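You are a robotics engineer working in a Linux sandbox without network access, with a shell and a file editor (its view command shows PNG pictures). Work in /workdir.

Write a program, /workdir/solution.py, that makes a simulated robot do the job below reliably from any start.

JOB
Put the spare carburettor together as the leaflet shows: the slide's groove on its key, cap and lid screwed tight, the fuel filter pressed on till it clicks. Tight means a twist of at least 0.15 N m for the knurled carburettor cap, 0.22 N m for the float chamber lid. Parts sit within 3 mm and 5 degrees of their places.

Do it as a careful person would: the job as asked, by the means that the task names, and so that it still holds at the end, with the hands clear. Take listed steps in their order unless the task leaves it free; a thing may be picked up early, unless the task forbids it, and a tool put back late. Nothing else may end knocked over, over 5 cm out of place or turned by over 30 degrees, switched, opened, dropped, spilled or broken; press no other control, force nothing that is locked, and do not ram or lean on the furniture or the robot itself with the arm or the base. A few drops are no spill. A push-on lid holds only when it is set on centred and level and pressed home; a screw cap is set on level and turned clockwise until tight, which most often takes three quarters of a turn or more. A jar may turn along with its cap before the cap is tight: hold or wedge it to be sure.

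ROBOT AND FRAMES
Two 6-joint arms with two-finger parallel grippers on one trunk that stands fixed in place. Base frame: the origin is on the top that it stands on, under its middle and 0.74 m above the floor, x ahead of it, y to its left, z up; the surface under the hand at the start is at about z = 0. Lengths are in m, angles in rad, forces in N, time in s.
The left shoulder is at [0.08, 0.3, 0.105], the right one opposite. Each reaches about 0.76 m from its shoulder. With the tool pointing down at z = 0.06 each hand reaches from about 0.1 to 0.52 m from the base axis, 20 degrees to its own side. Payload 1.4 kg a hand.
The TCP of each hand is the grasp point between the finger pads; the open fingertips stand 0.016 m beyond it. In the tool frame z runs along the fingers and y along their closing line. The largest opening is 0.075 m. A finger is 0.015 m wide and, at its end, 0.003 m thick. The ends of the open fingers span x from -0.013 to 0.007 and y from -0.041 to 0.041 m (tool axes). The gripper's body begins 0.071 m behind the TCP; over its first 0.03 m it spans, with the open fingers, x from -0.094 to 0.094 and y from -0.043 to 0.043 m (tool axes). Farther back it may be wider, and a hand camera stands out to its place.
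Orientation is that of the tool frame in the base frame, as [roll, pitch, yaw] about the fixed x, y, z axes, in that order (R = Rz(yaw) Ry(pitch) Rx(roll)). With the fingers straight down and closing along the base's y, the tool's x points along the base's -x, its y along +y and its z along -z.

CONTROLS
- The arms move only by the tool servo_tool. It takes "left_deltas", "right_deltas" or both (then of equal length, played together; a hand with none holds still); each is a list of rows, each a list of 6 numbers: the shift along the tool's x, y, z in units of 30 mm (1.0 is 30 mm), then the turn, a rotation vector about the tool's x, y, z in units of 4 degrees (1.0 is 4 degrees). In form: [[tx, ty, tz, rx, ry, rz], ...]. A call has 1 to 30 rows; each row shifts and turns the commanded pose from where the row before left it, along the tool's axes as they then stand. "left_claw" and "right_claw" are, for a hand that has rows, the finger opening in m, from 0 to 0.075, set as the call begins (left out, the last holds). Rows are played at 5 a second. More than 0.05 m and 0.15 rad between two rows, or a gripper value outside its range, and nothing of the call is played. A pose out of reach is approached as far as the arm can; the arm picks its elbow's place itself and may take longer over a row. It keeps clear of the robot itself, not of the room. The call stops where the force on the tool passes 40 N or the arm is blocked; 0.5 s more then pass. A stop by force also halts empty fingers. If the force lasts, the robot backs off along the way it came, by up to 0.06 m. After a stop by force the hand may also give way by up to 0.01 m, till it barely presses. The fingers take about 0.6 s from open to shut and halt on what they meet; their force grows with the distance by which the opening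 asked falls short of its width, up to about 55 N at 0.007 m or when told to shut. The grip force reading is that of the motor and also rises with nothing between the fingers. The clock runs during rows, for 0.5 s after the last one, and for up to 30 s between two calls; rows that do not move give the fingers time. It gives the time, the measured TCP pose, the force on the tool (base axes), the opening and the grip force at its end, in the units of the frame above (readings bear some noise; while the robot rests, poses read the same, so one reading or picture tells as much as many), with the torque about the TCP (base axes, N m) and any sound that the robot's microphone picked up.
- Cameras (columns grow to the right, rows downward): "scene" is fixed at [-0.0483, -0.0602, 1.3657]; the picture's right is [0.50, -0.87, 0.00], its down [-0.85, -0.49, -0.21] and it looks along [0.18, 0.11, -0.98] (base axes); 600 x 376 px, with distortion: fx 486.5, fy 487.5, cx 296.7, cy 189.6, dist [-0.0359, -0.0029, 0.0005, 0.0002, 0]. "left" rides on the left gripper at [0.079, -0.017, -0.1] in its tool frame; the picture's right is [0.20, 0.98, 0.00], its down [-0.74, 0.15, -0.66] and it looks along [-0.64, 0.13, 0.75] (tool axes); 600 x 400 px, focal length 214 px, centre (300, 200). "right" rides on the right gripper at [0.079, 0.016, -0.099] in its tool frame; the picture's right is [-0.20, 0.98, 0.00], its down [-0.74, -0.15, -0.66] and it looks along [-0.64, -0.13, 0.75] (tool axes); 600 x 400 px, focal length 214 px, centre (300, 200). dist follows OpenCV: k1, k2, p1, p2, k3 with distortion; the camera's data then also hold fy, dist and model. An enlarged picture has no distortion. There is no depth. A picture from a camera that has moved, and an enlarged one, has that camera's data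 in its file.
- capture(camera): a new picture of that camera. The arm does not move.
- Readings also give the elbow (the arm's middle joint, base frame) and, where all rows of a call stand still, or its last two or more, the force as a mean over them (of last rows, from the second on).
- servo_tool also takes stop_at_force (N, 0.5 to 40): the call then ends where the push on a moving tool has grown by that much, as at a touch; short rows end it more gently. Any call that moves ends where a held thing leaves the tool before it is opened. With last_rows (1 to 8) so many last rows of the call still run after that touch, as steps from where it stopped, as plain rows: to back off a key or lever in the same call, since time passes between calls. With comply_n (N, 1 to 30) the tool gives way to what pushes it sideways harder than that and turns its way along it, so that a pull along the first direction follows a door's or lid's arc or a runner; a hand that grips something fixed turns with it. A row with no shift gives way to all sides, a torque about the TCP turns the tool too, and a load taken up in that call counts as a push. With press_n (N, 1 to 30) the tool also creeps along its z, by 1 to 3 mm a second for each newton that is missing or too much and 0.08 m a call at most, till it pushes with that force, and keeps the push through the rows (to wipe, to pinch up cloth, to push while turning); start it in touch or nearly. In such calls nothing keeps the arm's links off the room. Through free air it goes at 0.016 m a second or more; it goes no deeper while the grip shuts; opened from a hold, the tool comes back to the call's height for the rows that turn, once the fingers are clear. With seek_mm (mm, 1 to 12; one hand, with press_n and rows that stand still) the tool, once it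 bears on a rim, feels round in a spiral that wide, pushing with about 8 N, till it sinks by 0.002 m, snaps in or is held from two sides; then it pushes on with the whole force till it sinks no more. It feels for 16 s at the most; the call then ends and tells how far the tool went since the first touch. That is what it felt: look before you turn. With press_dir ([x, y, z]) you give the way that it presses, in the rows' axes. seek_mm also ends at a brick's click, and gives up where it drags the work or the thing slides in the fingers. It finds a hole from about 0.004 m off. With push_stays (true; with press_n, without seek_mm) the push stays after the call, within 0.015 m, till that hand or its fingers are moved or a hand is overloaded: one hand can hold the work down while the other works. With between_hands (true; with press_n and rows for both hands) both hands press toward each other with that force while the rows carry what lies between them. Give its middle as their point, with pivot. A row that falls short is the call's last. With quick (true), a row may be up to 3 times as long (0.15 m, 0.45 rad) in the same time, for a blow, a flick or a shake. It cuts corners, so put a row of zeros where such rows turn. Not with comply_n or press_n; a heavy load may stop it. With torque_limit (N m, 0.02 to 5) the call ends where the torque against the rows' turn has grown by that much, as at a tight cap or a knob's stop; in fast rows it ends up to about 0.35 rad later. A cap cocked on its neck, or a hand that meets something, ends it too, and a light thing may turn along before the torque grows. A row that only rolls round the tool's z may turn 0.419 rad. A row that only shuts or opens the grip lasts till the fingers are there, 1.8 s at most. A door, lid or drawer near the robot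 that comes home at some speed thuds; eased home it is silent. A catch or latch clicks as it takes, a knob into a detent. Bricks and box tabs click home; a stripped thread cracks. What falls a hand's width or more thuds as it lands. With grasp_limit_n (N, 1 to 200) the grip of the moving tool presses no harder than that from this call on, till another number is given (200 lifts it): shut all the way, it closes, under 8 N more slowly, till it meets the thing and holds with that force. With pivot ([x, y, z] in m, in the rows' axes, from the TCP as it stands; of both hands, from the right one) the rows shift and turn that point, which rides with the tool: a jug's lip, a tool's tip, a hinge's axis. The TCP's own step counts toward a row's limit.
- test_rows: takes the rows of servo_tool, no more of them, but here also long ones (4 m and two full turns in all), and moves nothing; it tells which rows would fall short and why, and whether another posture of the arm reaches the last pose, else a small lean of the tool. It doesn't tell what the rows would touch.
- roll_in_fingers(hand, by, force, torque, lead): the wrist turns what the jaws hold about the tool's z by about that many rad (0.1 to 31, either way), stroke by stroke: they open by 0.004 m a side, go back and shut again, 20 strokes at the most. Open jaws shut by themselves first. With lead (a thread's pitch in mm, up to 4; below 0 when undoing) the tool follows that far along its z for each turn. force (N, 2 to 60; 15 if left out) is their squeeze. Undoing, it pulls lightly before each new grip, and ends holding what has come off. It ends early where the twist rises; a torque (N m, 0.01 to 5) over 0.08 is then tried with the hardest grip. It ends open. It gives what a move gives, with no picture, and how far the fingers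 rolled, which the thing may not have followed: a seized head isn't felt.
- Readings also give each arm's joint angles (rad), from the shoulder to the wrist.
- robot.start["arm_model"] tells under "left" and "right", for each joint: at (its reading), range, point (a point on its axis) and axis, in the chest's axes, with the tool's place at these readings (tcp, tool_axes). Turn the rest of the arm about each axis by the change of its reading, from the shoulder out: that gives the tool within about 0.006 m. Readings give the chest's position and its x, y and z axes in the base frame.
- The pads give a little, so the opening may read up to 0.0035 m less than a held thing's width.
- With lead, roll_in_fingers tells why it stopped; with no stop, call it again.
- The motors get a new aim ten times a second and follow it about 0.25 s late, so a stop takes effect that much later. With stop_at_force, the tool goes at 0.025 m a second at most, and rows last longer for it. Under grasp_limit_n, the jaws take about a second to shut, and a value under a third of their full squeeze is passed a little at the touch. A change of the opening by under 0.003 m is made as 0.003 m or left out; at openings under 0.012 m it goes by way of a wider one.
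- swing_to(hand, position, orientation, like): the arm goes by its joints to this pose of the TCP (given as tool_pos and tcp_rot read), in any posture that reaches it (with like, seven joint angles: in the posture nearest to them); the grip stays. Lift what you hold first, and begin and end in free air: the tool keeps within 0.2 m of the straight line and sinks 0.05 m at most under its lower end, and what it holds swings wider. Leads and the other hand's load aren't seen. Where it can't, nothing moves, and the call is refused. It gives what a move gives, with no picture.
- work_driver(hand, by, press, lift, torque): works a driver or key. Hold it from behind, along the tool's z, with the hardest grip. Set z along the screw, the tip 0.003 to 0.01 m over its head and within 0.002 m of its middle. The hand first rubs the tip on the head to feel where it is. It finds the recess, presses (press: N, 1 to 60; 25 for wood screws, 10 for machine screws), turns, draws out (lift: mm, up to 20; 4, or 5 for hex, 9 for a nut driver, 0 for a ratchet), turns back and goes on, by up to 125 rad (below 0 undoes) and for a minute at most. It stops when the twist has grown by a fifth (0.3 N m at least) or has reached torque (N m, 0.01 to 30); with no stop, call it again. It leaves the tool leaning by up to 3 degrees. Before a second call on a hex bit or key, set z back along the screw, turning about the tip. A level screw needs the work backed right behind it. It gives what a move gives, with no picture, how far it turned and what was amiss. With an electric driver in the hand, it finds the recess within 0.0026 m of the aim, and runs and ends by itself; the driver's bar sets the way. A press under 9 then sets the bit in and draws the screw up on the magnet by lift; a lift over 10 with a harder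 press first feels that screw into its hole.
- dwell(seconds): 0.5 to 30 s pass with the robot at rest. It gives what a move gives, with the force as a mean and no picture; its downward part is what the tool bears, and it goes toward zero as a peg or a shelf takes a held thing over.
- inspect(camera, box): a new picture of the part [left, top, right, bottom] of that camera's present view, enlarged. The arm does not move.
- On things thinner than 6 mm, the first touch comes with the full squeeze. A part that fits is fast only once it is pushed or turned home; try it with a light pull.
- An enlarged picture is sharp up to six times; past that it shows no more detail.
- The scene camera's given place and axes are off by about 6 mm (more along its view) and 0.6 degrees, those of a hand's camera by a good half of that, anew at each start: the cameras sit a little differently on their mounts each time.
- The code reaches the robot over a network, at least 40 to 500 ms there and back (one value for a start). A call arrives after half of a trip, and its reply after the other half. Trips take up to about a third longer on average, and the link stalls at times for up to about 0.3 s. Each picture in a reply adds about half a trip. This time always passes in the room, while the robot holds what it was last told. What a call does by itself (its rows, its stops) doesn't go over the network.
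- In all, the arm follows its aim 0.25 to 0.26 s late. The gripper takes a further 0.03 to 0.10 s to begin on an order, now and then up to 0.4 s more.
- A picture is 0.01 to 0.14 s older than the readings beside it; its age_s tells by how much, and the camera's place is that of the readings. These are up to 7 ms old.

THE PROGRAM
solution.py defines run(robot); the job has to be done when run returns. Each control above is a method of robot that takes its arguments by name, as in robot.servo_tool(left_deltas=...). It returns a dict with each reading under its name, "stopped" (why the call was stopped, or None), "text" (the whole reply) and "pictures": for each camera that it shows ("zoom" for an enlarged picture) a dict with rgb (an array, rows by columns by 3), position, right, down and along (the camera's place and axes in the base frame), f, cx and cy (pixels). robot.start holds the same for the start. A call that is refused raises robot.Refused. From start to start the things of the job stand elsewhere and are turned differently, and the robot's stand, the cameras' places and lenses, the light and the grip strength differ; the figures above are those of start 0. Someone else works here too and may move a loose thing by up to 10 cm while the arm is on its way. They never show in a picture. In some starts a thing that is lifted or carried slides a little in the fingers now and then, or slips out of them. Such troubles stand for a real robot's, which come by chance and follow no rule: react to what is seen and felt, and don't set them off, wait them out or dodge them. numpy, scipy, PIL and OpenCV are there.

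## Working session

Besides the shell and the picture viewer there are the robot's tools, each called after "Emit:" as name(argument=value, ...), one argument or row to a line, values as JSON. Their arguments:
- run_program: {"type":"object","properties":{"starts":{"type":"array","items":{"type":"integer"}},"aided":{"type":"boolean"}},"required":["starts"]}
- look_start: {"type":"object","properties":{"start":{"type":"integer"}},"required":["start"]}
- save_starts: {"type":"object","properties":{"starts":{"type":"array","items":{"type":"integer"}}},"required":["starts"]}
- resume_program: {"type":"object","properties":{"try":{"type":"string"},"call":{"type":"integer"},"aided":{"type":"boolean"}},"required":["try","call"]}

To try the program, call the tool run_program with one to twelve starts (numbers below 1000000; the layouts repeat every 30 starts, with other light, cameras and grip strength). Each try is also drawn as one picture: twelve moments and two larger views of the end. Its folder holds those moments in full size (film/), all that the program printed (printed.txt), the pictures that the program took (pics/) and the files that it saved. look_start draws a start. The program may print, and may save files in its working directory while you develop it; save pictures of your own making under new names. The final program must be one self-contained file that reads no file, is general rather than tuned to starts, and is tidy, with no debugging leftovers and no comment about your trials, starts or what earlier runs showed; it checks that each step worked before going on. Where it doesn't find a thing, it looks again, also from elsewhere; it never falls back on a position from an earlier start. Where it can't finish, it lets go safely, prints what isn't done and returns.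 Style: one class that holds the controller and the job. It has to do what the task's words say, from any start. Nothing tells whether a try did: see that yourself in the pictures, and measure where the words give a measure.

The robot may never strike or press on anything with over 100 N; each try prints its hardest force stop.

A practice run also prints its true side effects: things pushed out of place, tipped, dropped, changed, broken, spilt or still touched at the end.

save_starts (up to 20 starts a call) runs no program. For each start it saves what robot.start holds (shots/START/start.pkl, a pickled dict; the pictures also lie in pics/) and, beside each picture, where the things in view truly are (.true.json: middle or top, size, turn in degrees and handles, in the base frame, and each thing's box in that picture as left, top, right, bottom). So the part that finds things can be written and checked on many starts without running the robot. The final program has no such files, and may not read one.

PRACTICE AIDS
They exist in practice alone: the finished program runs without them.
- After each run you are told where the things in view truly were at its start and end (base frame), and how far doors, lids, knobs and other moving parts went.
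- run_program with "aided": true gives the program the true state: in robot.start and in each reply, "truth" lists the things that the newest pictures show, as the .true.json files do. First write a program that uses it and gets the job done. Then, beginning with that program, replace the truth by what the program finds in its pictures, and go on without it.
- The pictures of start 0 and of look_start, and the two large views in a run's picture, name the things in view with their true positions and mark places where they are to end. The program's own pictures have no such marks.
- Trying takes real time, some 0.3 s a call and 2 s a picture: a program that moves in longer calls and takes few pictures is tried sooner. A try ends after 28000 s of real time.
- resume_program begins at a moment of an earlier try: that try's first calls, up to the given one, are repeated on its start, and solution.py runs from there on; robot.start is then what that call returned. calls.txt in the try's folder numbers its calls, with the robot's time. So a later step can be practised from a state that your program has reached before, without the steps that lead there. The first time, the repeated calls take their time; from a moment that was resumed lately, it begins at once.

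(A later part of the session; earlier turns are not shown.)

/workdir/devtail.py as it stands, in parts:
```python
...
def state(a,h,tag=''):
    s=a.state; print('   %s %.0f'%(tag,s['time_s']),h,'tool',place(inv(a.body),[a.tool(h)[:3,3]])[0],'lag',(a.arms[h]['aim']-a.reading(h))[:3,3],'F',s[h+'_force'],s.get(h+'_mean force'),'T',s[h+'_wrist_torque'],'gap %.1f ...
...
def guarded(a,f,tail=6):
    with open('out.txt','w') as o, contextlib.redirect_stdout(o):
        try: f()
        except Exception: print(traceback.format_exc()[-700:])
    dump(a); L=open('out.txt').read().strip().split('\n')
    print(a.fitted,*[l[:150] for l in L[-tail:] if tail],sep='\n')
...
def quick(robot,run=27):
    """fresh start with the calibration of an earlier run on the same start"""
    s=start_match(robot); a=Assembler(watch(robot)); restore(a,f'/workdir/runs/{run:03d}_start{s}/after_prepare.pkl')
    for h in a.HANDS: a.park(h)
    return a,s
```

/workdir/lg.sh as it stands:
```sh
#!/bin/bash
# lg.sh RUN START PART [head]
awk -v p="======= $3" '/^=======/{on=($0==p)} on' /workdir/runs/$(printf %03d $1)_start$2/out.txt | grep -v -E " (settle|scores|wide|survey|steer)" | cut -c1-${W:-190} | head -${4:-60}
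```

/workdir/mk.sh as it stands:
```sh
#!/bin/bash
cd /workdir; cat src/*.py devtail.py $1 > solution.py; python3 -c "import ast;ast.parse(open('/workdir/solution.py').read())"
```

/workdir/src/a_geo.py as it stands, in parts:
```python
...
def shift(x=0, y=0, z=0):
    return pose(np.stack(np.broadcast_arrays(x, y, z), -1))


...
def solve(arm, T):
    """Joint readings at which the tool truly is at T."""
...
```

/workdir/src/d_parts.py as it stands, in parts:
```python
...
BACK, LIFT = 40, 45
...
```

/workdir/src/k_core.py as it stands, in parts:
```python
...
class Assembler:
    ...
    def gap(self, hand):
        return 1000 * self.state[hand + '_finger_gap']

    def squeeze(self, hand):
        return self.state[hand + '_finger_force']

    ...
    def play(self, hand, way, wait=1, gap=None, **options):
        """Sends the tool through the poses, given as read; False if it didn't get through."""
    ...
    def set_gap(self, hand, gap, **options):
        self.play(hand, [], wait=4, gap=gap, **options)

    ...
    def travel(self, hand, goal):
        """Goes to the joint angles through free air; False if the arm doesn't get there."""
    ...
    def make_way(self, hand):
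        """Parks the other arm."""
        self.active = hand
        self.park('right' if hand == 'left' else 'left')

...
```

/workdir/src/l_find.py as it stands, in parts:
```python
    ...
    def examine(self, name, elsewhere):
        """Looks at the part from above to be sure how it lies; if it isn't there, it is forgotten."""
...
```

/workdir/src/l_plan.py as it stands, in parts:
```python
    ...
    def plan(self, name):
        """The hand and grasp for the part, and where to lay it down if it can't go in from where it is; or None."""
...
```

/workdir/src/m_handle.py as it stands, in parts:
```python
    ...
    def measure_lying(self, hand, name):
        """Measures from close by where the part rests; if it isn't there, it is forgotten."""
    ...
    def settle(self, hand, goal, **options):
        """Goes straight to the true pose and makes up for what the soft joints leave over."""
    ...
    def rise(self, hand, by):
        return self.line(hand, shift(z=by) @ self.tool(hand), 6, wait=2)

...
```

```bash
cd /workdir; cat src/d_parts.py; cat devtail.py x9.py
```

```text
# ------------------------------------------------------------------ the parts

# Each part's frame has its origin at its lower end and z along its axis.
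NOTCH = shape(lines=chain([(-9.6, 1.7, 33.8), (-7.67, 1.7, 33.8), (-7.67, -1.7, 33.8), (-9.6, -1.7, 33.8)]))
BORE = shape(rings=[(6.86, 34, 0)])
GROOVE = shape(lines=[((-9.85, y, 1), (-9.85, y, 33)) for y in (1.6, -1.6)])
BLOCK = shape(lines=[place(turn(Z, k * PI / 2), [(9.88, -7.4, 33.5), (9.88, 7.4, 33.5)]) for k in range(4)],
              hulls=[corners((-10, 10), (-10, 10), (-2, 33.7))])
BOARD = shape(lines=chain(corners((-95, 95), (-100, 100), (8,))[[0, 1, 3, 2, 0]]),
              hulls=[corners((-95, 95), (-100, 100), (-5, 9))])
PEG = shape(tubes=[(0, 3.5, 0, 21)])
NEEDLE_STAND, WASHER_STAND = shift(40, -45, 11), shift(-45, -45, 17)
RAILS = shape(hulls=[corners((-32, 32), (y - 3, y + 3), (-9, 0)) for y in (11, -11)])
STANDS = {'left': join((NEEDLE_STAND, BLOCK), (shift(-45, 45), PEG)),
          'right': join((WASHER_STAND, RAILS), (shift(45, -45), PEG))}
WALLS = shape(hulls=[corners((-600, 900), (-900, -575), (0, 900)), corners((450, 900), (-900, 900), (0, 900)),
                     corners((-600, 900), (570, 900), (0, 900))])

# The parts in the leaflet's order. patch: least area of its colour; width: between the fingers; holds: heights
# for the grip; squeeze: N; site, seat: where it belongs; leeway: how far over its seat it may be seen;
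# mouth, drops: heights of its lower end as it enters, and at which it may be let go; nudge: step
# between tries; twist: N m that it needs.
PARTS = {
    'slide': dict(
        length=34, radius=10, patch=80, width=20, holds=(29, 5),
        site=TOWER, seat=50, leeway=4.5, mouth=92, drops=(70,),
        shape=shape(rings=[(9.83, 33.8, 0), (6.86, 34, 0), (9.99, 0.6, 0)], walls=[(9.98, 1, 9.98, 33)],
                    tubes=[(6.5, 10, 0, 33.8), (1.6, 10, 0, 6)])),
    'needle': dict(
        length=44, radius=3.7, patch=0, width=7.4, holds=(39.5,), nudge=1.6,
        site=TOWER, seat=32, leeway=4.5, mouth=92, drops=(58, 62, 65),
        shape=shape(rings=[(2.66, 43.78, 0), (3.7, 42.79, 0), (3.7, 33.88, 1)] + [(0.5, 0.22, 1)] * 6,
                    walls=[(3.7, 34.4, 3.7, 42.3), (1.26, 20, 1.26, 33), (0.5, 0.2, 1.26, 20)],
                    tubes=[(0, 3.66, 33.88, 42.79), (0, 0.49, 0.22, 34)])),
    'spring': dict(
        length=26, radius=5.8, patch=40, width=11.6, holds=(22,), nudge=1.1,
        site=TOWER, seat=66, leeway=12, mouth=92, drops=(76, 78),
        shape=shape(rings=[(5.71, 0.87, 0), (5.71, 25.52, 0)], walls=[(5.71, 1, 5.71, 25)],
                    tubes=[(0, 5.71, 0, 26)])),
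    'cap': dict(
        length=26, radius=17.5, patch=15, width=35, holds=(7.5,),
        site=TOWER, seat=83, mouth=92, drops=(86,), twist=0.15,
        shape=shape(rings=[(16.56, 14.28, 0), (17.17, 13.36, -1), (17.25, 0.16, 0), (3.54, 25.84, 0),
                           (1.34, 25.84, 0), (5.61, 15.47, 0)],
                    walls=[(17.29, 1, 17.29, 11), (3.44, 16, 3.44, 22)],
                    tubes=[(0, 17.09, 0.16, 13.4), (0, 15.8, 0.16, 14.28), (0, 4.94, 12, 15.47),
                           (0, 3.16, 12, 25.84)])),
    'float': dict(
        length=36, radius=16.5, patch=150, width=9.6, holds=(31.5,), squeeze=15,
        site=CHAMBER, seat=34, leeway=4.5, mouth=70.3, drops=(45, 49, 53),
        shape=shape(rings=[(14.49, 26.05, 0), (16.47, 23.86, 0), (16.44, 14.05, 0), (16.44, 1.85, 0),
                           (4.33, 36, 0), (1.92, 36, 0), (4.81, 26.05, 0)],
                    walls=[(16.45, 3, 16.45, 22), (4.81, 27, 4.81, 35)],
                    tubes=[(0, 16.44, 1.85, 23.86), (0, 14.4, 0, 26.05), (0, 4.5, 20, 36)])),
    'washer': dict(
        length=2, radius=25.4, patch=25, width=50.8, holds=(1,),
        site=CHAMBER, seat=61.8, leeway=2.5, mouth=70.3, drops=(66, 68),
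        shape=shape(rings=[(25.4, 2, -1), (25.4, 0, 1), (21.8, 2, 1), (21.8, 0, -1)], tubes=[(21.8, 25.4, 0, 2)])),
    'lid': dict(
        length=26, radius=25.5, patch=15, width=51, holds=(6.5,),
        site=CHAMBER, seat=63.3, mouth=70.3, drops=(66,), twist=0.22,
        shape=shape(rings=[(24.58, 12.8, 1), (25.46, 11.23, 0), (25.69, -0.12, 0), (2.2, 26.12, 0),
                           (3.04, 24.65, -1), (6.26, 15.42, 0)],
                    walls=[(25.72, 1, 25.72, 11), (3.05, 17, 3.05, 25)],
                    tubes=[(0, 25.43, -0.12, 11.23), (0, 24, -0.12, 12.8), (0, 6.05, 12, 15.42),
                           (0, 2.72, 12, 26.12)])),
    'filter': dict(
        length=49, radius=10.4, patch=80, width=20, holds=(28,),
        site=CHAMBER, seat=79, mouth=89.5, drops=(78,),
        shape=shape(rings=[(5.92, -0.1, 0), (5.92, 12.55, 0), (7.96, 12.55, 0), (10.04, 14.66, 0), (10.81, 22.02, 0),
                           (10.81, 24.8, 0), (10.04, 35.93, 0), (7.96, 37.95, 0), (2.99, 48.9, 0)],
                    walls=[(5.92, 0.5, 5.92, 12.5), (10.04, 15.5, 10.04, 21.5), (10.04, 25.5, 10.04, 35),
                           (2.99, 39, 2.99, 48), (7.96, 12.55, 10.04, 14.66), (10.04, 35.93, 7.96, 37.95)],
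                    tubes=[(0, 5.92, -0.1, 20), (0, 7.96, 12.55, 37.95), (0, 10.04, 14.66, 35.93),
                           (0, 10.81, 22.02, 24.8), (0, 2.99, 30, 48.9)])),
}
BRASS = 'slide', 'cap', 'float', 'lid'
KEYED_SLIDE = join(*((shift(), piece) for piece in (PARTS['slide']['shape'], GROOVE, NOTCH, NOTCH)))
LANDMARKS = np.vstack([LABEL, place(CHAMBER, ring(26, 70)), place(TOWER, ring(18, 92))])

BACK, LIFT = 40, 45
LOOKOUTS = (290, -5), (290, -50), (190, -45), (290, 35), (400, -35), (400, 22), (400, -5), (190, 35), (130, 0), (330, -75)
NUDGES = (0, 0), (1, 0), (-1, 0), (0, 1), (0, -1), (2, 0), (-2, 0), (1, 1), (-1, -1), (1, -1), (-1, 1)
YAWS, LEANS, DEPTHS = np.arange(0, 360, 10) * DEG, np.arange(-180, 180, 5) * DEG, np.array([11, 13, 14.5])


def grasps_of(name):
    """Poses of the tool in the part's frame: by yaw about the part, lean, and place of the grip."""
    holds, depths = grid(PARTS[name]['holds'], DEPTHS)
    return shift(z=holds) @ turn(Z, YAWS[:, None, None]) @ turn(Y, LEANS[:, None]) @ DOWN @ shift(2, 0, -depths)


def reversed_of(name, T):
    """The part's pose with its ends swapped."""
    return T @ shift(z=PARTS[name]['length']) @ DOWN


def seat_of(name, z=None):
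    """The part's pose in the body's frame when it is home, or at that height over its seat."""
    return PARTS[name]['site'] @ shift(z=PARTS[name]['seat'] if z is None else z)


def resting(name, tilt, heading=0.0):
    """The part's pose when it rests on the level z = 0 at that tilt, with its middle over the origin."""
    T = turn(Y, tilt) @ shift(z=-PARTS[name]['length'] / 2)
    lowest = min(place(T, [(x, 0, z)])[0, 2] for _, _, r, *ends in PARTS[name]['shape']['tubes']
                 for x in (r, -r) for z in ends)
    return shift(z=-lowest) @ turn(Z, heading) @ T


def levelled(T):
    """The pose, turned about its own z so that its y lies level."""
    return T @ turn(Z, np.arctan2(-T[2, 1], -T[2, 0]))


def hull_points(thing):
    """Points on the rims of a round thing's solids."""
    return np.vstack([place(T, ring(outer, z, 8)) for T, _, outer, *ends in thing['tubes'] for z in ends])


def seen_from(T, view):
    """The view, with the world taken to be the frame T."""
    return dict(view, camera=inv(T) @ view['camera'], cover=join((inv(T), view['cover'])))


def behind(view, *pieces):
    """The view, with these pairs of a pose and a shape standing before the lens too."""
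    return dict(view, cover=join((shift(), view['cover']), *pieces))


def spring_overlap(view, T):
    """How well the spring at that pose fills the outline that the view holds, from 0 to 1."""
    P = place(T, np.vstack([ring(5.71, z) for z in np.linspace(0.87, 25.52, 12)]))
    P = P[in_sight(view, P)]
    both = np.array([view['soft'], mask_view(view, project(view, P) if len(P) else [(0, 0)])['soft']])
    return (both.min(0).sum() / (both.max(0).sum() + 1000)) ** 2


def fit_part(view, thing, T, sigmas, leeway, inner=np.eye(4)):
    """Fits a part from the pose T @ inner, turning it about T; gives its pose and a score."""
    T, score = fit_edges([view], join((inner, thing)), T, sigmas, leeway, 0.6)
    return T @ inner, spring_overlap(view, T @ inner) if 'spring' in view else score


def fit_held(view, thing, tool, grip, sideways):
    """The pose in the fingers of a part that may have slid down or swung; and the score of the fit.

    sideways: how far off its level place between the fingers may be.
    """
    across = unit(tool[:3, 1] * (1, 1, 0))
    pads = pose(place(tool, [PADS])[0], np.c_[np.cross(across, Z), across, Z])
    view, held = seen_from(pads, view), inv(pads) @ tool @ grip

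    def fit(slid, swung):
        T, score = fit_part(view, thing, shift(z=-slid) @ turn(Y, swung * DEG), (1.2, 1, .7, .5, .4, .3, .25),
                            (sideways, .5, .7, .02, .04, .05), held)
        return inv(tool) @ pads @ T, score - 0.004 * abs(slid) - 0.002 * abs(swung)

    fits = [fit(*moved) for moved in zip(*grid((-3, 0, 3), (-8, -4, 0, 4, 8)))]
    if max(score for _, score in fits) < 0.55:
        fits += [fit(*moved) for moved in zip(*grid((-9, -6, -3, 0, 3, 6), np.arange(-36, 37, 6)))]
    return max(fits, key=lambda item: item[1])


def fit_on_site(view, name, body):
    """The part's pose in or on its place, level or cocked; and the score of the fit."""
    part = PARTS[name]

    def fit(start, sigmas, leeway, doubt):
        T, score = fit_part(view, part['shape'], start, sigmas, leeway)
        return T, score - doubt

    fits = [fit(body @ seat_of(name, z), (.7, .5, .4, .3), (.25, .25, .5, .02, .02, .01), 0)
            for z in np.arange(part['seat'] - 2, part['mouth'] + 1)]
    for down, yaw, tilt in zip(*grid((0, 4, 8), np.arange(8) * PI / 4, np.array([9, 17, 30, 45]) * DEG)):
        start = body @ seat_of(name, part['mouth'] - down) @ turn(Z, yaw) @ turn(Y, tilt)
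        fits.append(fit(start, (1.5, 1, .7, .5, .4, .3), (2, 2, 2, .1, .1, .01), 0.1))
    return max(fits, key=lambda item: item[1])


# ---- development only
import pickle, time as _time
np.set_printoptions(precision=2, suppress=True, linewidth=200)
LOG=[]; CALLS=[0]; BUDGET=[1100]
def pack(view):
    return dict(jpg=cv2.imencode('.png',(view['rgb']*255+.5).astype(np.uint8))[1],**{k:v for k,v in view.items() if k not in('rgb','soft')})
def _debug(self,tag,view=None,thing=None,T=None,*rest):
    print('%5.0f #%d'%(self.state['time_s'],CALLS[0]),tag,*['%.2f'%r if isinstance(r,float) else r for r in rest])
    if view is not None:
        LOG.append(dict(tag=tag,view=pack(view),thing=thing,T=T,rest=rest,t=self.state['time_s'],truth=dict(TRUTH),body=self.body,tools={h:self.tool(h) for h in self.arms},gaps={h:self.gap(h) for h in self.arms}))
Assembler.debug=_debug
TRUTH={}
def watch(robot):
    def wrapped(f,name):
        def g(**kw):
            if CALLS[0]>BUDGET[0]: raise RuntimeError('call budget')
            r=f(**kw); CALLS[0]+=1
            if 'heard' in r['text']: print('   HEARD #%d'%CALLS[0],[l for l in r['text'].split('\n') if 'heard' in l])
            for t in r.get('truth') or []: TRUTH[t['name']]=t
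            if r.get('stopped') or 'out of reach' in r['text']: print('   !',name,r.get('stopped'),[l for l in r['text'].split('\n') if 'reach' in l])
            return r
        return g
    class R: pass
    w=R(); w.start=robot.start; w.Refused=robot.Refused
    for t in robot.start.get('truth') or []: TRUTH[t['name']]=t
    for n in('servo_tool','capture','inspect','dwell','roll_in_fingers','test_rows','swing_to'): setattr(w,n,wrapped(getattr(robot,n),n))
    return w
def dump(a):
    pickle.dump(dict(log=LOG,arms=a.arms,body=a.body,truth=TRUTH,things=a.things,extra={k:v for k,v in a.__dict__.items() if k not in('robot','state','arms','body','things')}),open('log.pkl','wb'))
SHORT=dict(slide='throttle slide',needle='jet needle',spring='slide spring',cap='knurled carburettor cap',float='brass float',washer='red fibre washer',lid='float chamber lid',filter='fuel filter')
def restore(a,path):
    D=pickle.load(open(path,'rb')); a.body=D['body']; a.things=D['things']; a.__dict__.update(D['extra'])
    a.arms=D['arms']
    for h in a.arms: a.arms[h]['aim']=a.reading(h); a.arms[h].setdefault('snags',[])
def true_pose(a,n):
    t=TRUTH[n]; c=np.array(TRUTH['spare carburettor']['centre'])*[1000,1000,0]
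    return a.body@pose(np.array(t['centre'])*1000-c)@turn(Z,(t['yaw']+90)*DEG),t
def from_truth(a,only=None):
    flat=lambda T:shift(z=-T[2,3])@T
    a.things['leaflet']=(flat(true_pose(a,'carburettor leaflet')[0])@shift(-100),LEAFLET)
    for h,n in(('left','slide parts board'),('right','float parts board')): a.things[h+' board']=(flat(true_pose(a,n)[0]),BOARD); a.things[h+' stands']=(flat(true_pose(a,n)[0]),STANDS[h])
    for k,n in SHORT.items():
        if n in TRUTH and k not in a.fitted and only in(None,k):
            T,t=true_pose(a,n)
            if t['tilt']>80: T=T@turn(Z,-PI/2)@turn(Y,PI/2)
            a.things[k]=(T@shift(z=-PARTS[k]['length']/2),PARTS[k]['shape'])
    if 'needle' not in a.things and 'needle' not in a.fitted and only is None: a.things['needle']=(a.things['left board'][0]@NEEDLE_STAND,PARTS['needle']['shape'])
def tell(a,k):
    t=TRUTH.get(SHORT[k]); c=np.array(TRUTH['spare carburettor']['centre'])*[1000,1000,0]
    if t: print('   TRUE',k,np.array(t['centre'])*1000-c,'yaw',t['yaw'],'tilt',t['tilt'],t['foot_top_z'],{x:t[x] for x in t if x not in('name','centre','size','yaw','tilt','foot_top_z','box')})
def state(a,h,tag=''):
    s=a.state; print('   %s %.0f'%(tag,s['time_s']),h,'tool',place(inv(a.body),[a.tool(h)[:3,3]])[0],'lag',(a.arms[h]['aim']-a.reading(h))[:3,3],'F',s[h+'_force'],s.get(h+'_mean force'),'T',s[h+'_wrist_torque'],'gap %.1f'%a.gap(h),s[h+'_finger_force'],[l for l in s['text'].split('\n') if 'sound' in l or 'heard' in l])
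def resumed(robot,run,s):
    st=pickle.load(open(f'/workdir/shots/{s}/start.pkl','rb')); w=watch(robot); now=w.start; w.start=st
    a=Assembler(w); a.state=now; p=f'/workdir/runs/{run:03d}_start{s}/log.pkl'; restore(a,p)
    for k,v in pickle.load(open(p,'rb'))['truth'].items(): TRUTH.setdefault(k,v)
    return a

Assembler.state_line=lambda a,h,tag:state(a,h,tag)
def _soft(a,name,height):
    print('CHECK FAILED',name,height); tell(a,name); t=TRUTH.get(SHORT[name]); return False
Assembler.soft_check=_soft
def truth_search(a,name):
    h=a.active or 'left'; a.set_gap(h,0); a.park(h)
    TRUTH.pop(SHORT[name],None)
    a.robot.capture(camera='scene')
    for h in a.HANDS:
        if SHORT[name] not in TRUTH: a.view(h)
    if SHORT[name] not in TRUTH: raise Trouble('no truth for '+name)
    from_truth(a,name); print('FROM TRUTH',name); tell(a,name)
if not hasattr(Assembler,'search'): Assembler.search=truth_search
def press_line(a,h,force,off):
    arm=a.arms[h]; q=a.angles(h); T=tool_at(arm,q); M=tool_at(arm,q+1e-4*np.eye(6))
    J=np.c_[(M[:,:3,3]-T[:3,3])/1000,to_six(M@inv(T))[:,3:]]/1e-4
    F=a.state.get(h+'_mean force') or a.state[h+'_force']
    print('   press %d'%force,'off',to_six(off)*[1,1,1,57,57,57],'F',F,'dq',((angles_of(arm,arm['aim'])-q)*1000).round(),'tau',-J@np.r_[a.state[h+'_force'],a.state[h+'_wrist_torque']])
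Assembler.press_line=press_line

import sys,traceback,contextlib
def guarded(a,f,tail=6):
    with open('out.txt','w') as o, contextlib.redirect_stdout(o):
        try: f()
        except Exception: print(traceback.format_exc()[-700:])
    dump(a); L=open('out.txt').read().strip().split('\n')
    print(a.fitted,*[l[:150] for l in L[-tail:] if tail],sep='\n')
def resumed2(robot,run,s,after,call=0):
    st=pickle.load(open(f'/workdir/shots/{s}/start.pkl','rb')); w=watch(robot); now=w.start; w.start=st; CALLS[0]=call
    a=Assembler(w); a.state=now; p=f'/workdir/runs/{run:03d}_start{s}/after_{after}.pkl'; restore(a,p)
    for k,v in pickle.load(open(p,'rb'))['truth'].items(): TRUTH.setdefault(k,v)
    return a
def checkpoint(a,n):
    print('CHECKPOINT',n,CALLS[0])
    pickle.dump(dict(log=[],arms=a.arms,body=a.body,truth=TRUTH,things=a.things,extra={k:v for k,v in a.__dict__.items() if k not in('robot','state','arms','body','things')}),open(f'after_{n}.pkl','wb'))
def errs(a):
    o=[]
    for k,n in SHORT.items():
        if k in a.things and n in TRUTH:
            T=a.things[k][0]; P,t=true_pose(a,n); e=place(T,[PARTS[k]['length']/2*Z])[0]-P[:3,3]
            if norm(e)>5 or abs(tilt_of(T)/DEG-t['tilt'])>5: o.append('%s %s tilt %.0f/%.0f'%(k,e.round(),tilt_of(T)/DEG,t['tilt']))
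    for k,n,dx in(('left board','slide parts board',0),('right board','float parts board',0),('leaflet','carburettor leaflet',92)):
        if k in a.things and n in TRUTH:
            e=to_six(inv(true_pose(a,n)[0])@a.things[k][0]@shift(dx))[[0,1,5]]*(1,1,57)
            if np.abs(e).max()>5: o.append('%s %s'%(k,e.round()))
    print('ERRS',CALLS[0],o)
def start_no():
    import os,re
    m=re.search(r'start(\d+)',os.getcwd())
    return int(m.group(1)) if m else None
def start_match(robot):
    for s in range(20):
        st=pickle.load(open(f'/workdir/shots/{s}/start.pkl','rb'))
        if np.allclose(st['pictures']['scene']['position'],robot.start['pictures']['scene']['position'],atol=1e-4): return s
def quick(robot,run=27):
    """fresh start with the calibration of an earlier run on the same start"""
    s=start_match(robot); a=Assembler(watch(robot)); restore(a,f'/workdir/runs/{run:03d}_start{s}/after_prepare.pkl')
    for h in a.HANDS: a.park(h)
    return a,s
def run(robot):
    a=Assembler(watch(robot))
    def f():
        try:
            try: a.prepare()
            finally: errs(a)
            checkpoint(a,'prepare'); del LOG[:]
            for n in PARTS:
                print('=======',n); a.fit(n); tell(a,n); checkpoint(a,n)
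        except Trouble as e: print('TROUBLE',e)
        a.clear_away()
    guarded(a,f,2)
```

Emit:
run_program(
  starts=[0,1,2,16],
  aided=true,
)

```text
start 0: the program ran to its end; ended at 111 s after 62 calls; force stops 0; side effects: none; picture: runs/035_start0/film.png
truly, at the start (base frame, m): spare carburettor middle [0.285, 0.077, 0.046], turned -90.0 degrees; throttle slide middle [0.207, 0.473, 0.017], turned -106.0 degrees; jet needle middle [0.385, 0.297, 0.033], turned -90.0 degrees; slide spring middle [0.391, 0.221, 0.005], turned -11.0 degrees; brass float middle [0.197, -0.235, 0.018], turned -164.0 degrees; red fibre washer middle [0.3, -0.233, 0.018], turned -90.0 degrees; float chamber lid middle [0.405, -0.192, 0.022], turned -144.0 degrees; fuel filter middle [0.461, -0.055, 0.01], turned -133.0 degrees; slide parts board middle [0.345, 0.342, 0.023], turned -90.0 degrees; float parts board middle [0.345, -0.188, 0.01], turned -90.0 degrees; carburettor leaflet middle [0.614, 0.039, 0.133], turned -95.0 degrees
truly, at the end (base frame, m): spare carburettor middle [0.285, 0.077, 0.046], turned -90.0 degrees; jet needle middle [0.385, 0.297, 0.033], turned -90.0 degrees; slide spring middle [0.391, 0.221, 0.005], turned -11.0 degrees; brass float middle [0.197, -0.235, 0.018], turned -164.0 degrees; red fibre washer middle [0.297, -0.232, 0.018], turned -84.0 degrees; knurled carburettor cap middle [0.252, 0.4, 0.022], turned -18.0 degrees; float chamber lid middle [0.405, -0.192, 0.022], turned -144.0 degrees; fuel filter middle [0.461, -0.055, 0.01], turned -133.0 degrees; float parts board middle [0.345, -0.188, 0.01], turned -90.0 degrees; slide parts board middle [0.345, 0.342, 0.023], turned -90.0 degrees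; carburettor leaflet middle [0.614, 0.039, 0.133], turned -95.0 degrees
[]

start 1: the program ran to its end; ended at 76 s after 34 calls; force stops 0; side effects: cb gasket broken; cb board b is still touched; picture: runs/035_start1/film.png
truly, at the start (base frame, m): spare carburettor middle [0.235, 0.027, 0.046], turned -90.0 degrees; throttle slide middle [0.242, 0.366, 0.026], turned -124.0 degrees; slide spring middle [0.39, 0.193, 0.013], turned 37.0 degrees; brass float middle [0.14, -0.191, 0.018], turned 129.0 degrees; red fibre washer middle [0.25, -0.283, 0.018], turned -90.0 degrees; knurled carburettor cap middle [0.335, 0.174, 0.013], turned 56.0 degrees; float chamber lid middle [0.178, -0.264, 0.018], turned -86.0 degrees; fuel filter middle [0.285, -0.097, 0.01], turned 102.0 degrees; float parts board middle [0.295, -0.238, 0.01], turned -90.0 degrees; slide parts board middle [0.244, 0.347, 0.023], turned -78.0 degrees; carburettor leaflet middle [0.517, -0.027, 0.133], turned -91.0 degrees
truly, at the end (base frame, m): spare carburettor middle [0.235, 0.027, 0.046], turned -90.0 degrees; throttle slide middle [0.242, 0.366, 0.026], turned -124.0 degrees; slide spring middle [0.39, 0.193, 0.013], turned 37.0 degrees; brass float middle [0.14, -0.191, 0.018], turned 129.0 degrees; red fibre washer middle [0.252, -0.284, 0.054], turned -92.0 degrees; knurled carburettor cap middle [0.335, 0.174, 0.013], turned 56.0 degrees; float chamber lid middle [0.168, -0.262, 0.013], turned -89.0 degrees; fuel filter middle [0.285, -0.097, 0.01], turned 102.0 degrees; float parts board middle [0.295, -0.24, 0.034], turned -91.0 degrees; slide parts board middle [0.244, 0.347, 0.023], turned -78.0 degrees; carburettor leaflet middle [0.517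, -0.027, 0.133], turned -91.0 degrees
[]

start 2: the program ran to its end; ended at 108 s after 60 calls; force stops 0; side effects: none; picture: runs/035_start2/film.png
truly, at the start (base frame, m): spare carburettor middle [0.235, 0.027, 0.046], turned -90.0 degrees; throttle slide middle [0.437, 0.43, 0.017], turned -107.0 degrees; jet needle middle [0.335, 0.247, 0.033], turned -90.0 degrees; slide spring middle [0.321, 0.133, 0.013], turned 14.0 degrees; brass float middle [0.367, -0.114, 0.018], turned 117.0 degrees; red fibre washer middle [0.23, -0.292, 0.018], turned -92.0 degrees; knurled carburettor cap middle [0.447, 0.357, 0.013], turned 97.0 degrees; float chamber lid middle [0.225, -0.141, 0.021], turned 90.0 degrees; fuel filter middle [0.143, -0.247, 0.01], turned 68.0 degrees; slide parts board middle [0.295, 0.292, 0.023], turned -90.0 degrees; float parts board middle [0.277, -0.249, 0.01], turned -92.0 degrees; carburettor leaflet middle [0.537, 0.031, 0.133], turned -98.0 degrees
truly, at the end (base frame, m): spare carburettor middle [0.235, 0.027, 0.046], turned -90.0 degrees; throttle slide middle [0.437, 0.43, 0.017], turned -107.0 degrees; jet needle middle [0.335, 0.247, 0.033], turned -90.0 degrees; slide spring middle [0.321, 0.133, 0.013], turned 14.0 degrees; brass float middle [0.367, -0.114, 0.018], turned 117.0 degrees; red fibre washer middle [0.229, -0.293, 0.018], turned -91.0 degrees; knurled carburettor cap middle [0.447, 0.357, 0.013], turned 97.0 degrees; float chamber lid middle [0.225, -0.141, 0.021], turned 90.0 degrees; fuel filter middle [0.143, -0.247, 0.01], turned 68.0 degrees; float parts board middle [0.277, -0.25, 0.01], turned -92.0 degrees; slide parts board middle [0.295, 0.292, 0.023], turned -90.0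 degrees; carburettor leaflet middle [0.537, 0.031, 0.133], turned -98.0 degrees
[]

start 16: the program ran to its end; ended at 31 s after 17 calls; force stops 0; side effects: cb gasket is still touched; picture: runs/035_start16/film.png
truly, at the start (base frame, m): spare carburettor middle [0.285, -0.023, 0.046], turned -90.0 degrees; throttle slide middle [0.215, 0.191, 0.017], turned 71.0 degrees; jet needle middle [0.385, 0.197, 0.033], turned -90.0 degrees; slide spring middle [0.279, 0.379, 0.013], turned -172.0 degrees; brass float middle [0.274, -0.207, 0.027], turned 170.0 degrees; red fibre washer middle [0.296, -0.326, 0.018], turned -85.0 degrees; knurled carburettor cap middle [0.389, 0.341, 0.022], turned 98.0 degrees; float chamber lid middle [0.195, -0.358, 0.013], turned 134.0 degrees; fuel filter middle [0.488, -0.163, 0.01], turned 80.0 degrees; slide parts board middle [0.345, 0.242, 0.023], turned -90.0 degrees; float parts board middle [0.337, -0.278, 0.01], turned -85.0 degrees; carburettor leaflet middle [0.63, -0.04, 0.133], turned -91.0 degrees
truly, at the end (base frame, m): spare carburettor middle [0.285, -0.023, 0.046], turned -90.0 degrees; throttle slide middle [0.215, 0.191, 0.017], turned 71.0 degrees; jet needle middle [0.385, 0.197, 0.033], turned -90.0 degrees; slide spring middle [0.279, 0.379, 0.013], turned -172.0 degrees; brass float middle [0.274, -0.207, 0.027], turned 170.0 degrees; red fibre washer middle [0.296, -0.328, 0.018], turned -86.0 degrees; knurled carburettor cap middle [0.389, 0.341, 0.022], turned 98.0 degrees; float chamber lid middle [0.195, -0.358, 0.013], turned 134.0 degrees; fuel filter middle [0.488, -0.163, 0.01], turned 80.0 degrees; float parts board middle [0.337, -0.278, 0.01], turned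 -85.0 degrees; slide parts board middle [0.345, 0.242, 0.023], turned -90.0 degrees; carburettor leaflet middle [0.63, -0.04, 0.133], turned -91.0 degrees
[]
```

```bash
cd /workdir; for s in 0 1 2 16; do echo == $s; cut -c1-900 runs/035_start$s/out.txt | tail -12; done
```

```text
== 0
   14 #5 spot 0.77 washer [ 306.57 -246.95   18.  ] 1.10
   14 #5 plan washer right [0. 0.] 1 0.11 0.30 None
   21 #8 lying washer 0.72 [-0.67  0.76 -0.17 -0.2  -0.58 -0.75]
   26 #11 settle [ 0.86 -0.5   0.15  0.08 -0.15  0.04]
   26 #12 lying washer 0.69 [-0.38 -0.48 -0.01 -0.46 -0.04  0.47]
   31 #15 settle [-1.03 -0.37  0.62 -0.25 -0.18  0.08]
R 33.0>33.0/0.1 33.3>33.0/0.0 33.6>34.0/0.0 33.9>34.0/0.1 34.2>34.0/0.1 34.5>34.0/0.0 34.8>35.0/0.1 35.1>35.0/0.0 35.4>35.0/0.0 35.7>35.5/0.0 36.0>35.5/0.1 36.3>35.5/0.1 36.6>35.7/0.1 36.9>35.7/0.1 37.2>35.9/0.1 37.5>35.9/0.0 37.8>35.9/0.1 38.1>35.9/0.1 38.4>35.9/0.0 38.7>35.9/0.1
W up 35.9 0.0
   TRUE washer [  15. -310.   44.] yaw -84.0 tilt 0 [0.043, 0.044] {}
  107 #60 settle [-0.41  0.6  -0.18 -0.   -0.23 -0.06]
== 1
   13 #5 spot 0.76 washer [ 245.17 -275.79   18.  ] 0.71
   13 #5 plan washer right [340.  -5.] 1 0.03 0.24 None
   20 #8 lying washer 0.69 [ 0.16 -0.24 -0.25  0.11 -0.5  -0.96]
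   25 #11 settle [-0.24  0.18 -0.35 -0.01  0.1  -0.22]
   25 #12 lying washer 0.69 [ 0.29 -0.79 -0.1  -0.25  0.09  0.21]
   29 #15 settle [-0.31 -0.38  0.7  -0.   -0.09 -0.15]
R 33.0>33.0/0.1 35.0>33.7/0.0 37.0>34.0/0.1 39.0>34.0/0.1 41.0>34.0/0.2 43.0>34.3/0.1
W up 34.3 0.1
   TRUE washer [  15. -311.   47.] yaw -90.0 tilt 0 [0.046, 0.048] {}
   72 #32 settle [-0.11 -0.2   0.09 -0.12 -0.    0.06]
== 2
   13 #5 spot 0.80 washer [ 231.28 -314.24   18.  ] 3.17
   13 #5 plan washer right [350.  -5.] 2 0.09 0.21 None
   21 #8 lying washer 0.74 [ 0.94 -0.72 -0.74  0.   -2.76 -0.25]
   24 #9 settle [ 0.08  0.13  0.02 -0.07 -0.08  0.28]
   24 #10 lying washer 0.70 [ 0.8  -0.29 -0.08 -0.38  0.08  0.55]
   28 #13 settle [-0.16  0.17 -0.6  -0.2  -0.12 -0.09]
R 33.0>33.0/0.1 33.3>33.0/0.0 33.6>34.0/0.1 33.9>34.0/0.1 34.2>34.0/0.2 34.5>34.0/0.1 34.8>34.3/0.0 35.1>34.3/0.1 35.4>34.5/0.1 35.7>34.5/0.1 36.0>34.5/0.1 36.3>34.5/0.1 36.6>34.5/0.1 36.9>34.5/0.1 37.2>34.5/0.0 37.5>34.3/0.0 37.8>34.5/0.0 38.1>34.8/0.1 38.4>34.8/0.0 38.7>34.8/0.1
W up 34.8 0.1
   TRUE washer [  -6. -320.   47.] yaw -91.0 tilt 0 [0.047, 0.048] {}
  103 #58 settle [-0.21  0.11  0.29  0.06 -0.06 -0.  ]
== 16
Traceback (most recent call last):
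  File "solution.py", line 1889, in guarded
    try: f()
         ~^^
  File "solution.py", line 1951, in f
    a.set_gap(hand,pre,grasp_limit_n=200); trace((pre,asked,limit),asked,grasp_limit_n=limit)
                                           ~~~~~^^^^^^^^^^^^^^^^^^^^^^^^^^^^^^^^^^^^^^^^^^^^^
  File "solution.py", line 1939, in trace
    r.append('%.2f:%.1f/%.1f'%(a.state['time_s']-t,a.gap(hand),a.squeeze(hand)))
                               ~~~~~~~^^^^^^^^^^
KeyError: 'time_s'
```

```bash
cd /workdir; ls runs | sed 's/_start.*//' | uniq -c | tail -12; for d in runs/033_* runs/034_*; do echo == $d; grep -E '^[RSW] |TRUE|   !' $d/out.txt | cut -c1-420 | head -8; done; cat runs/035_start16/calls.txt | tail -4 | cut -c1-400
```

```text
      1 024
      8 025
      4 026
     12 027
      6 028
     12 029
      5 030
      4 031
     12 032
      9 033
      9 034
      4 035
== runs/033_start0
W 3.4 55.1 None
W up 3.4 54.8
   TRUE washer [  16. -310.   46.] yaw -94.0 tilt 3 [0.044, 0.048] {}
== runs/033_start1
W 3.7 54.3 None
W up 3.7 54.0
   TRUE washer [  15. -310.   47.] yaw -92.0 tilt 0 [0.046, 0.048] {}
== runs/033_start11
R 51.40>51.8/0.0 51.10>51.1/0.2 50.80>51.1/0.2 50.50>50.3/8.0
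R 51.20>50.3/6.3
R 51.85>52.5/0.1 51.55>51.4/0.0 51.25>51.4/0.1 50.95>50.7/1.7 50.65>51.1/0.6 50.35>49.6/52.3
== runs/033_start13
   ! servo_tool stopped in row 2 (right hand): the held thing left the tool; the commanded pose is now the measured one []
R 51.40>52.4/0.0 51.10>51.4/0.0 50.80>51.4/0.0 50.50>51.4/0.0 50.20>49.8/49.6!
R 50.90>50.8/0.4 50.60>51.0/0.3 50.30>50.8/4.0
R 50.95>51.6/0.1 50.65>51.6/0.1 50.35>50.4/9.4
   ! servo_tool stopped in row 4 (right hand): the held thing left the tool; the commanded pose is now the measured one []
S 50.05>49.8/50.3! then 49.8/50.4
   ! servo_tool stopped in row 4 (right hand): the held thing left the tool; the commanded pose is now the measured one []
S 49.90>49.8/49.9! then 49.8/50.2
== runs/033_start15
W 4.6 4.4 None
W up 4.6 4.2
   TRUE washer [  14. -311.   47.] yaw -93.0 tilt 0 [0.046, 0.048] {}
== runs/033_start19
R 51.40>50.8/1.0 51.10>51.0/0.1 50.80>51.0/0.4 50.50>49.7/47.0
R 51.20>50.8/0.9 50.90>51.0/0.0 50.60>50.6/7.6
R 51.25>51.5/0.2 50.95>50.8/2.1 50.65>51.0/0.6 50.35>50.6/3.9
   ! servo_tool stopped in row 3 (right hand): the held thing left the tool; the commanded pose is now the measured one []
S 50.05>49.7/48.1! then 49.7/48.4
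   ! servo_tool stopped in row 3 (right hand): the held thing left the tool; the commanded pose is now the measured one []
S 49.90>49.7/48.7! then 49.7/48.0
   ! servo_tool stopped in row 1 (right hand): the held thing left the tool; the commanded pose is now the measured one []
== runs/033_start4
W 3.2 54.2 None
W up 3.2 54.8
   TRUE washer [ -11. -330.   46.] yaw -90.0 tilt 4 [0.043, 0.049] {}
== runs/033_start6
R 51.40>52.0/0.1 51.10>52.0/0.0 50.80>51.0/0.1 50.50>50.2/13.0
R 51.20>51.2/0.1 50.90>51.2/0.2 50.60>50.8/2.8 50.30>49.7/53.8
R 50.95>50.9/0.8 50.65>51.0/0.2 50.35>50.7/4.3
== runs/033_start9
R 51.40>51.2/0.1 51.10>51.2/0.1 50.80>51.2/0.0 50.50>50.5/6.6
R 51.20>51.5/0.0 50.90>51.5/0.1 50.60>50.8/1.9 50.30>50.8/4.2
R 50.95>50.8/1.6 50.65>51.2/1.0 50.35>49.9/49.1
   ! servo_tool stopped in row 3 (right hand): the held thing left the tool; the commanded pose is now the measured one []
S 50.05>49.9/49.7! then 49.9/50.2
   ! servo_tool stopped in row 4 (right hand): the held thing left the tool; the commanded pose is now the measured one []
S 49.90>49.9/50.7! then 49.9/50.9
   ! servo_tool stopped in row 4 (right hand): the held thing left the tool; the commanded pose is now the measured one []
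== runs/034_start0
R (1, 5, 13, 0) 12.9/0.0>4.3/9.6 13.3/0.1>4.3/8.9 13.3/0.0>4.3/9.5 13.3/0.0>4.3/9.2 13.3/0.0>4.3/7.9 13.3/0.1>4.3/8.7 13.3/0.0>4.3/8.9 13.3/0.0>4.3/9.1
W up 4.3 9.3
   TRUE washer [  15. -310.   47.] yaw -91.0 tilt 1 [0.045, 0.048] {}
== runs/034_start1
R (1, 3, 13, 0) 12.9/0.1>3.7/20.8 12.9/0.0>4.4/6.3 13.3/0.0>4.4/6.5 13.3/0.2>4.4/6.6 13.3/0.1>3.1/7.6 13.3/0.1>3.4/5.6 13.3/0.0>3.4/5.5 13.3/0.0>3.1/6.8
W up 3.1 7.0
   TRUE washer [  13. -310.   46.] yaw -105.0 tilt 0 [0.045, 0.047] {}
== runs/034_start11
R (0, 3, 52, 47.3) 51.8/0.2>50.3/6.8 52.5/0.0>50.3/6.1 52.5/0.1>50.3/7.0 51.4/0.1>50.0/7.0 52.2/0.0>50.3/6.2 52.2/0.0>49.2/5.3 52.2/0.2>50.0/6.7 51.8/0.0>49.2/2.6
W up 49.2 2.3
   TRUE washer [  16. -311.   47.] yaw -90.0 tilt 0 [0.046, 0.048] {}
== runs/034_start12
R (0, 1, 52, 0) 51.9/0.1>50.7/5.5 51.7/0.1>50.7/5.3 51.7/0.1>50.7/5.0 51.7/0.0>50.7/4.7 51.7/0.1>50.0/5.0 52.0/0.0>50.7/5.9 51.7/0.1>49.1/5.5 52.2/0.1>50.5/5.6
W up 50.5 5.2
   TRUE washer [  15. -310.   48.] yaw -83.0 tilt 0 [0.047, 0.049] {}
== runs/034_start13
R (0, 1, 52, 0) 52.4/0.1>50.6/4.9 51.6/0.1>50.6/5.7 51.6/0.0>50.4/5.3 51.6/0.0>50.2/5.0 52.2/0.0>50.2/4.6 52.2/0.1>49.8/4.8 52.0/0.0>49.6/5.6 51.6/0.1>49.0/5.8
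W up 49.0 5.4
   TRUE washer [ -20. -319.   47.] yaw -76.0 tilt 0 [0.047, 0.048] {}
== runs/034_start16
R (0, 200, 52, 47.3) 52.4/0.1>49.8/19.0 51.8/0.1>49.8/19.2 51.8/0.0>50.1/18.8 52.1/0.1>49.3/14.7 52.4/0.0>50.1/18.9 52.1/0.0>48.7/9.5 51.8/0.1>49.8/18.9 51.8/0.0>49.0/14.0
W up 49.0 13.8
   TRUE washer [  11. -303.   47.] yaw -86.0 tilt 0 [0.046, 0.047] {}
== runs/034_start2
R (0, 3, 52, 0) 51.7/0.0>50.5/6.3 51.5/0.1>50.5/6.7 51.5/0.1>50.5/5.9 52.5/0.0>50.3/5.9 52.2/0.1>50.3/5.8 52.2/0.1>49.8/5.1 51.7/0.0>49.8/5.6 51.7/0.0>49.0/6.5
W up 49.0 5.5
   TRUE washer [  -4. -321.   47.] yaw -93.0 tilt 0 [0.046, 0.048] {}
== runs/034_start4
R (0, 3, 52, 0) 51.5/0.1>50.4/7.6 52.6/0.0>50.4/6.4 52.6/0.0>50.4/6.3 51.5/0.0>50.0/7.4 51.8/0.0>50.0/7.0 52.2/0.2>49.7/7.1 51.5/0.1>49.7/6.7 51.8/0.1>49.0/6.1
W up 49.0 6.4
   TRUE washer [ -11. -329.   47.] yaw -84.0 tilt 0 [0.046, 0.047] {}
== runs/034_start9
R (0, 3, 52, 47.3) 52.1/0.0>50.5/7.2 51.5/0.0>50.5/6.7 52.4/0.1>50.5/6.3 51.5/0.1>50.2/6.6 52.1/0.1>50.2/6.0 52.4/0.0>49.6/6.7 51.5/0.0>49.9/6.1 51.8/0.1>49.0/5.9
W up 49.0 6.5
   TRUE washer [  21. -345.   47.] yaw -83.0 tilt 0 [0.046, 0.048] {}
14 27.9 s servo_tool
15 29.3 s servo_tool
16 30.9 s servo_tool
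17 31.0 s inspect
```

```bash
cd /workdir; grep -n -i washer runs/032_start33/out.txt | head; ./lg.sh 32 33 washer | cut -c1-200 | head -30
```

```text
290:======= washer
291:  860 #443 spot 0.74 washer [ 225.62 -298.07   18.  ] 1.21
292:  860 #443 plan washer right [0. 0.] 1 0.25 0.30 None
293:  870 #446 lying washer 0.72 [ 1.06  1.46 -0.91 -0.05 -0.77 -0.73]
295:  875 #450 lying washer 0.70 [-0.02  0.58 -0.28 -0.33  0.02  0.45]
299:  913 #477 held washer 0.65 [ 0.06 -0.5  -0.04] [-0.02 -0.17 -0.02] 49.90 49.60
302:  922 #481 held washer 0.67 [-0.12  0.12  0.01] [ 0.14  0.02 -0.23] 49.90 50.50
305:  926 #486 held washer 0.68 [-0.04  0.07  0.  ] [ 0.05  0.01 -0.07] 49.90 49.80
315:  938 #497 held washer 0.92 [0.   0.58 0.03] [ 0.24  0.05 -0.34] 49.90 50.40
318:  944 #502 site washer 0.88 [ 0.06  0.05  0.41  0.38 -1.57  0.  ]
======= washer
  860 #443 spot 0.74 washer [ 225.62 -298.07   18.  ] 1.21
  860 #443 plan washer right [0. 0.] 1 0.25 0.30 None
  870 #446 lying washer 0.72 [ 1.06  1.46 -0.91 -0.05 -0.77 -0.73]
  875 #450 lying washer 0.70 [-0.02  0.58 -0.28 -0.33  0.02  0.45]
   ! servo_tool stopped in row 4 (right hand): the held thing left the tool; the commanded pose is now the measured one []
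  910 #475 grip 49.90 49.90
  913 #477 held washer 0.65 [ 0.06 -0.5  -0.04] [-0.02 -0.17 -0.02] 49.90 49.60
  913 #477 seat ease 0.66 66
  922 #480 body 0.59 [-0.41 -0.45 -0.48 -0.01  0.02  0.08]
  922 #481 held washer 0.67 [-0.12  0.12  0.01] [ 0.14  0.02 -0.23] 49.90 50.50
  926 #485 body 0.58 [ 0.36 -1.24 -0.26 -0.    0.02 -0.15]
  926 #486 held washer 0.68 [-0.04  0.07  0.  ] [ 0.05  0.01 -0.07] 49.90 49.80
  938 #496 sunk [-0.92 -0.74 -0.07  0.89  0.36 -0.17  0.28  0.07]
  938 #497 held washer 0.92 [0.   0.58 0.03] [ 0.24  0.05 -0.34] 49.90 50.40
  938 #497 inserted 0.41 66 False False
  944 #501 body 0.50 [-0.33 -0.59 -0.28  0.02 -0.05  0.12]
  944 #502 site washer 0.88 [ 0.06  0.05  0.41  0.38 -1.57  0.  ]
   TRUE washer [  0. -32.  63.] yaw -89.0 tilt 0 [0.062, 0.064] {}
CHECKPOINT washer 502
```

```bash
cd /workdir; cat > x10.py <<'E'
def to_washer(a,gap=62):
    a.examine('washer',False); hand,grasp,rest=a.plan('washer'); arm=a.arms[hand]
    a.make_way(hand); a.set_gap(hand,gap,grasp_limit_n=200)
    a.travel(hand,solve(arm,a.things['washer'][0]@grasp@shift(z=-BACK)))
    for back in (14,0):
        a.measure_lying(hand,'washer'); a.settle(hand,a.things['washer'][0]@grasp@shift(z=-back),step=8)
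    return hand
def run(robot):
    a,s=quick(robot,29)
    def f():
        def row(hand,tag,gaps,pre,wait=4,**o):
            r=[]
            for g in gaps:
                a.set_gap(hand,g+pre,grasp_limit_n=200); g0=a.gap(hand); a.play(hand,[],wait=wait,gap=g,**o)
                r.append('%.2f>%.1f/%.0f%s'%(g,a.gap(hand),a.squeeze(hand),'!' if a.state['stopped'] else ''))
            print('R',tag,pre,wait,o,*r)
        for pre in (3.2,4,9): row('right','air',np.arange(52,49.4,-0.2),pre)
        row('right','air',np.arange(52,49.4,-0.2),4,grasp_limit_n=4)
        hand=to_washer(a)
        for pre in (3.2,4,9): row(hand,'ring',np.arange(51.4,48.1,-0.2),pre)
        row(hand,'ring',np.arange(51.4,48.1,-0.2),4,1)
        row(hand,'ring',np.arange(51.4,48.1,-0.2),4,grasp_limit_n=4)
        row(hand,'ring',np.arange(51.4,48.1,-0.2),4,grasp_limit_n=12)
        print(a.state['text'])
        a.set_gap(hand,62); a.rise(hand,40)
    guarded(a,f,0)
E
./mk.sh x10.py
```

```text
(no output)
```

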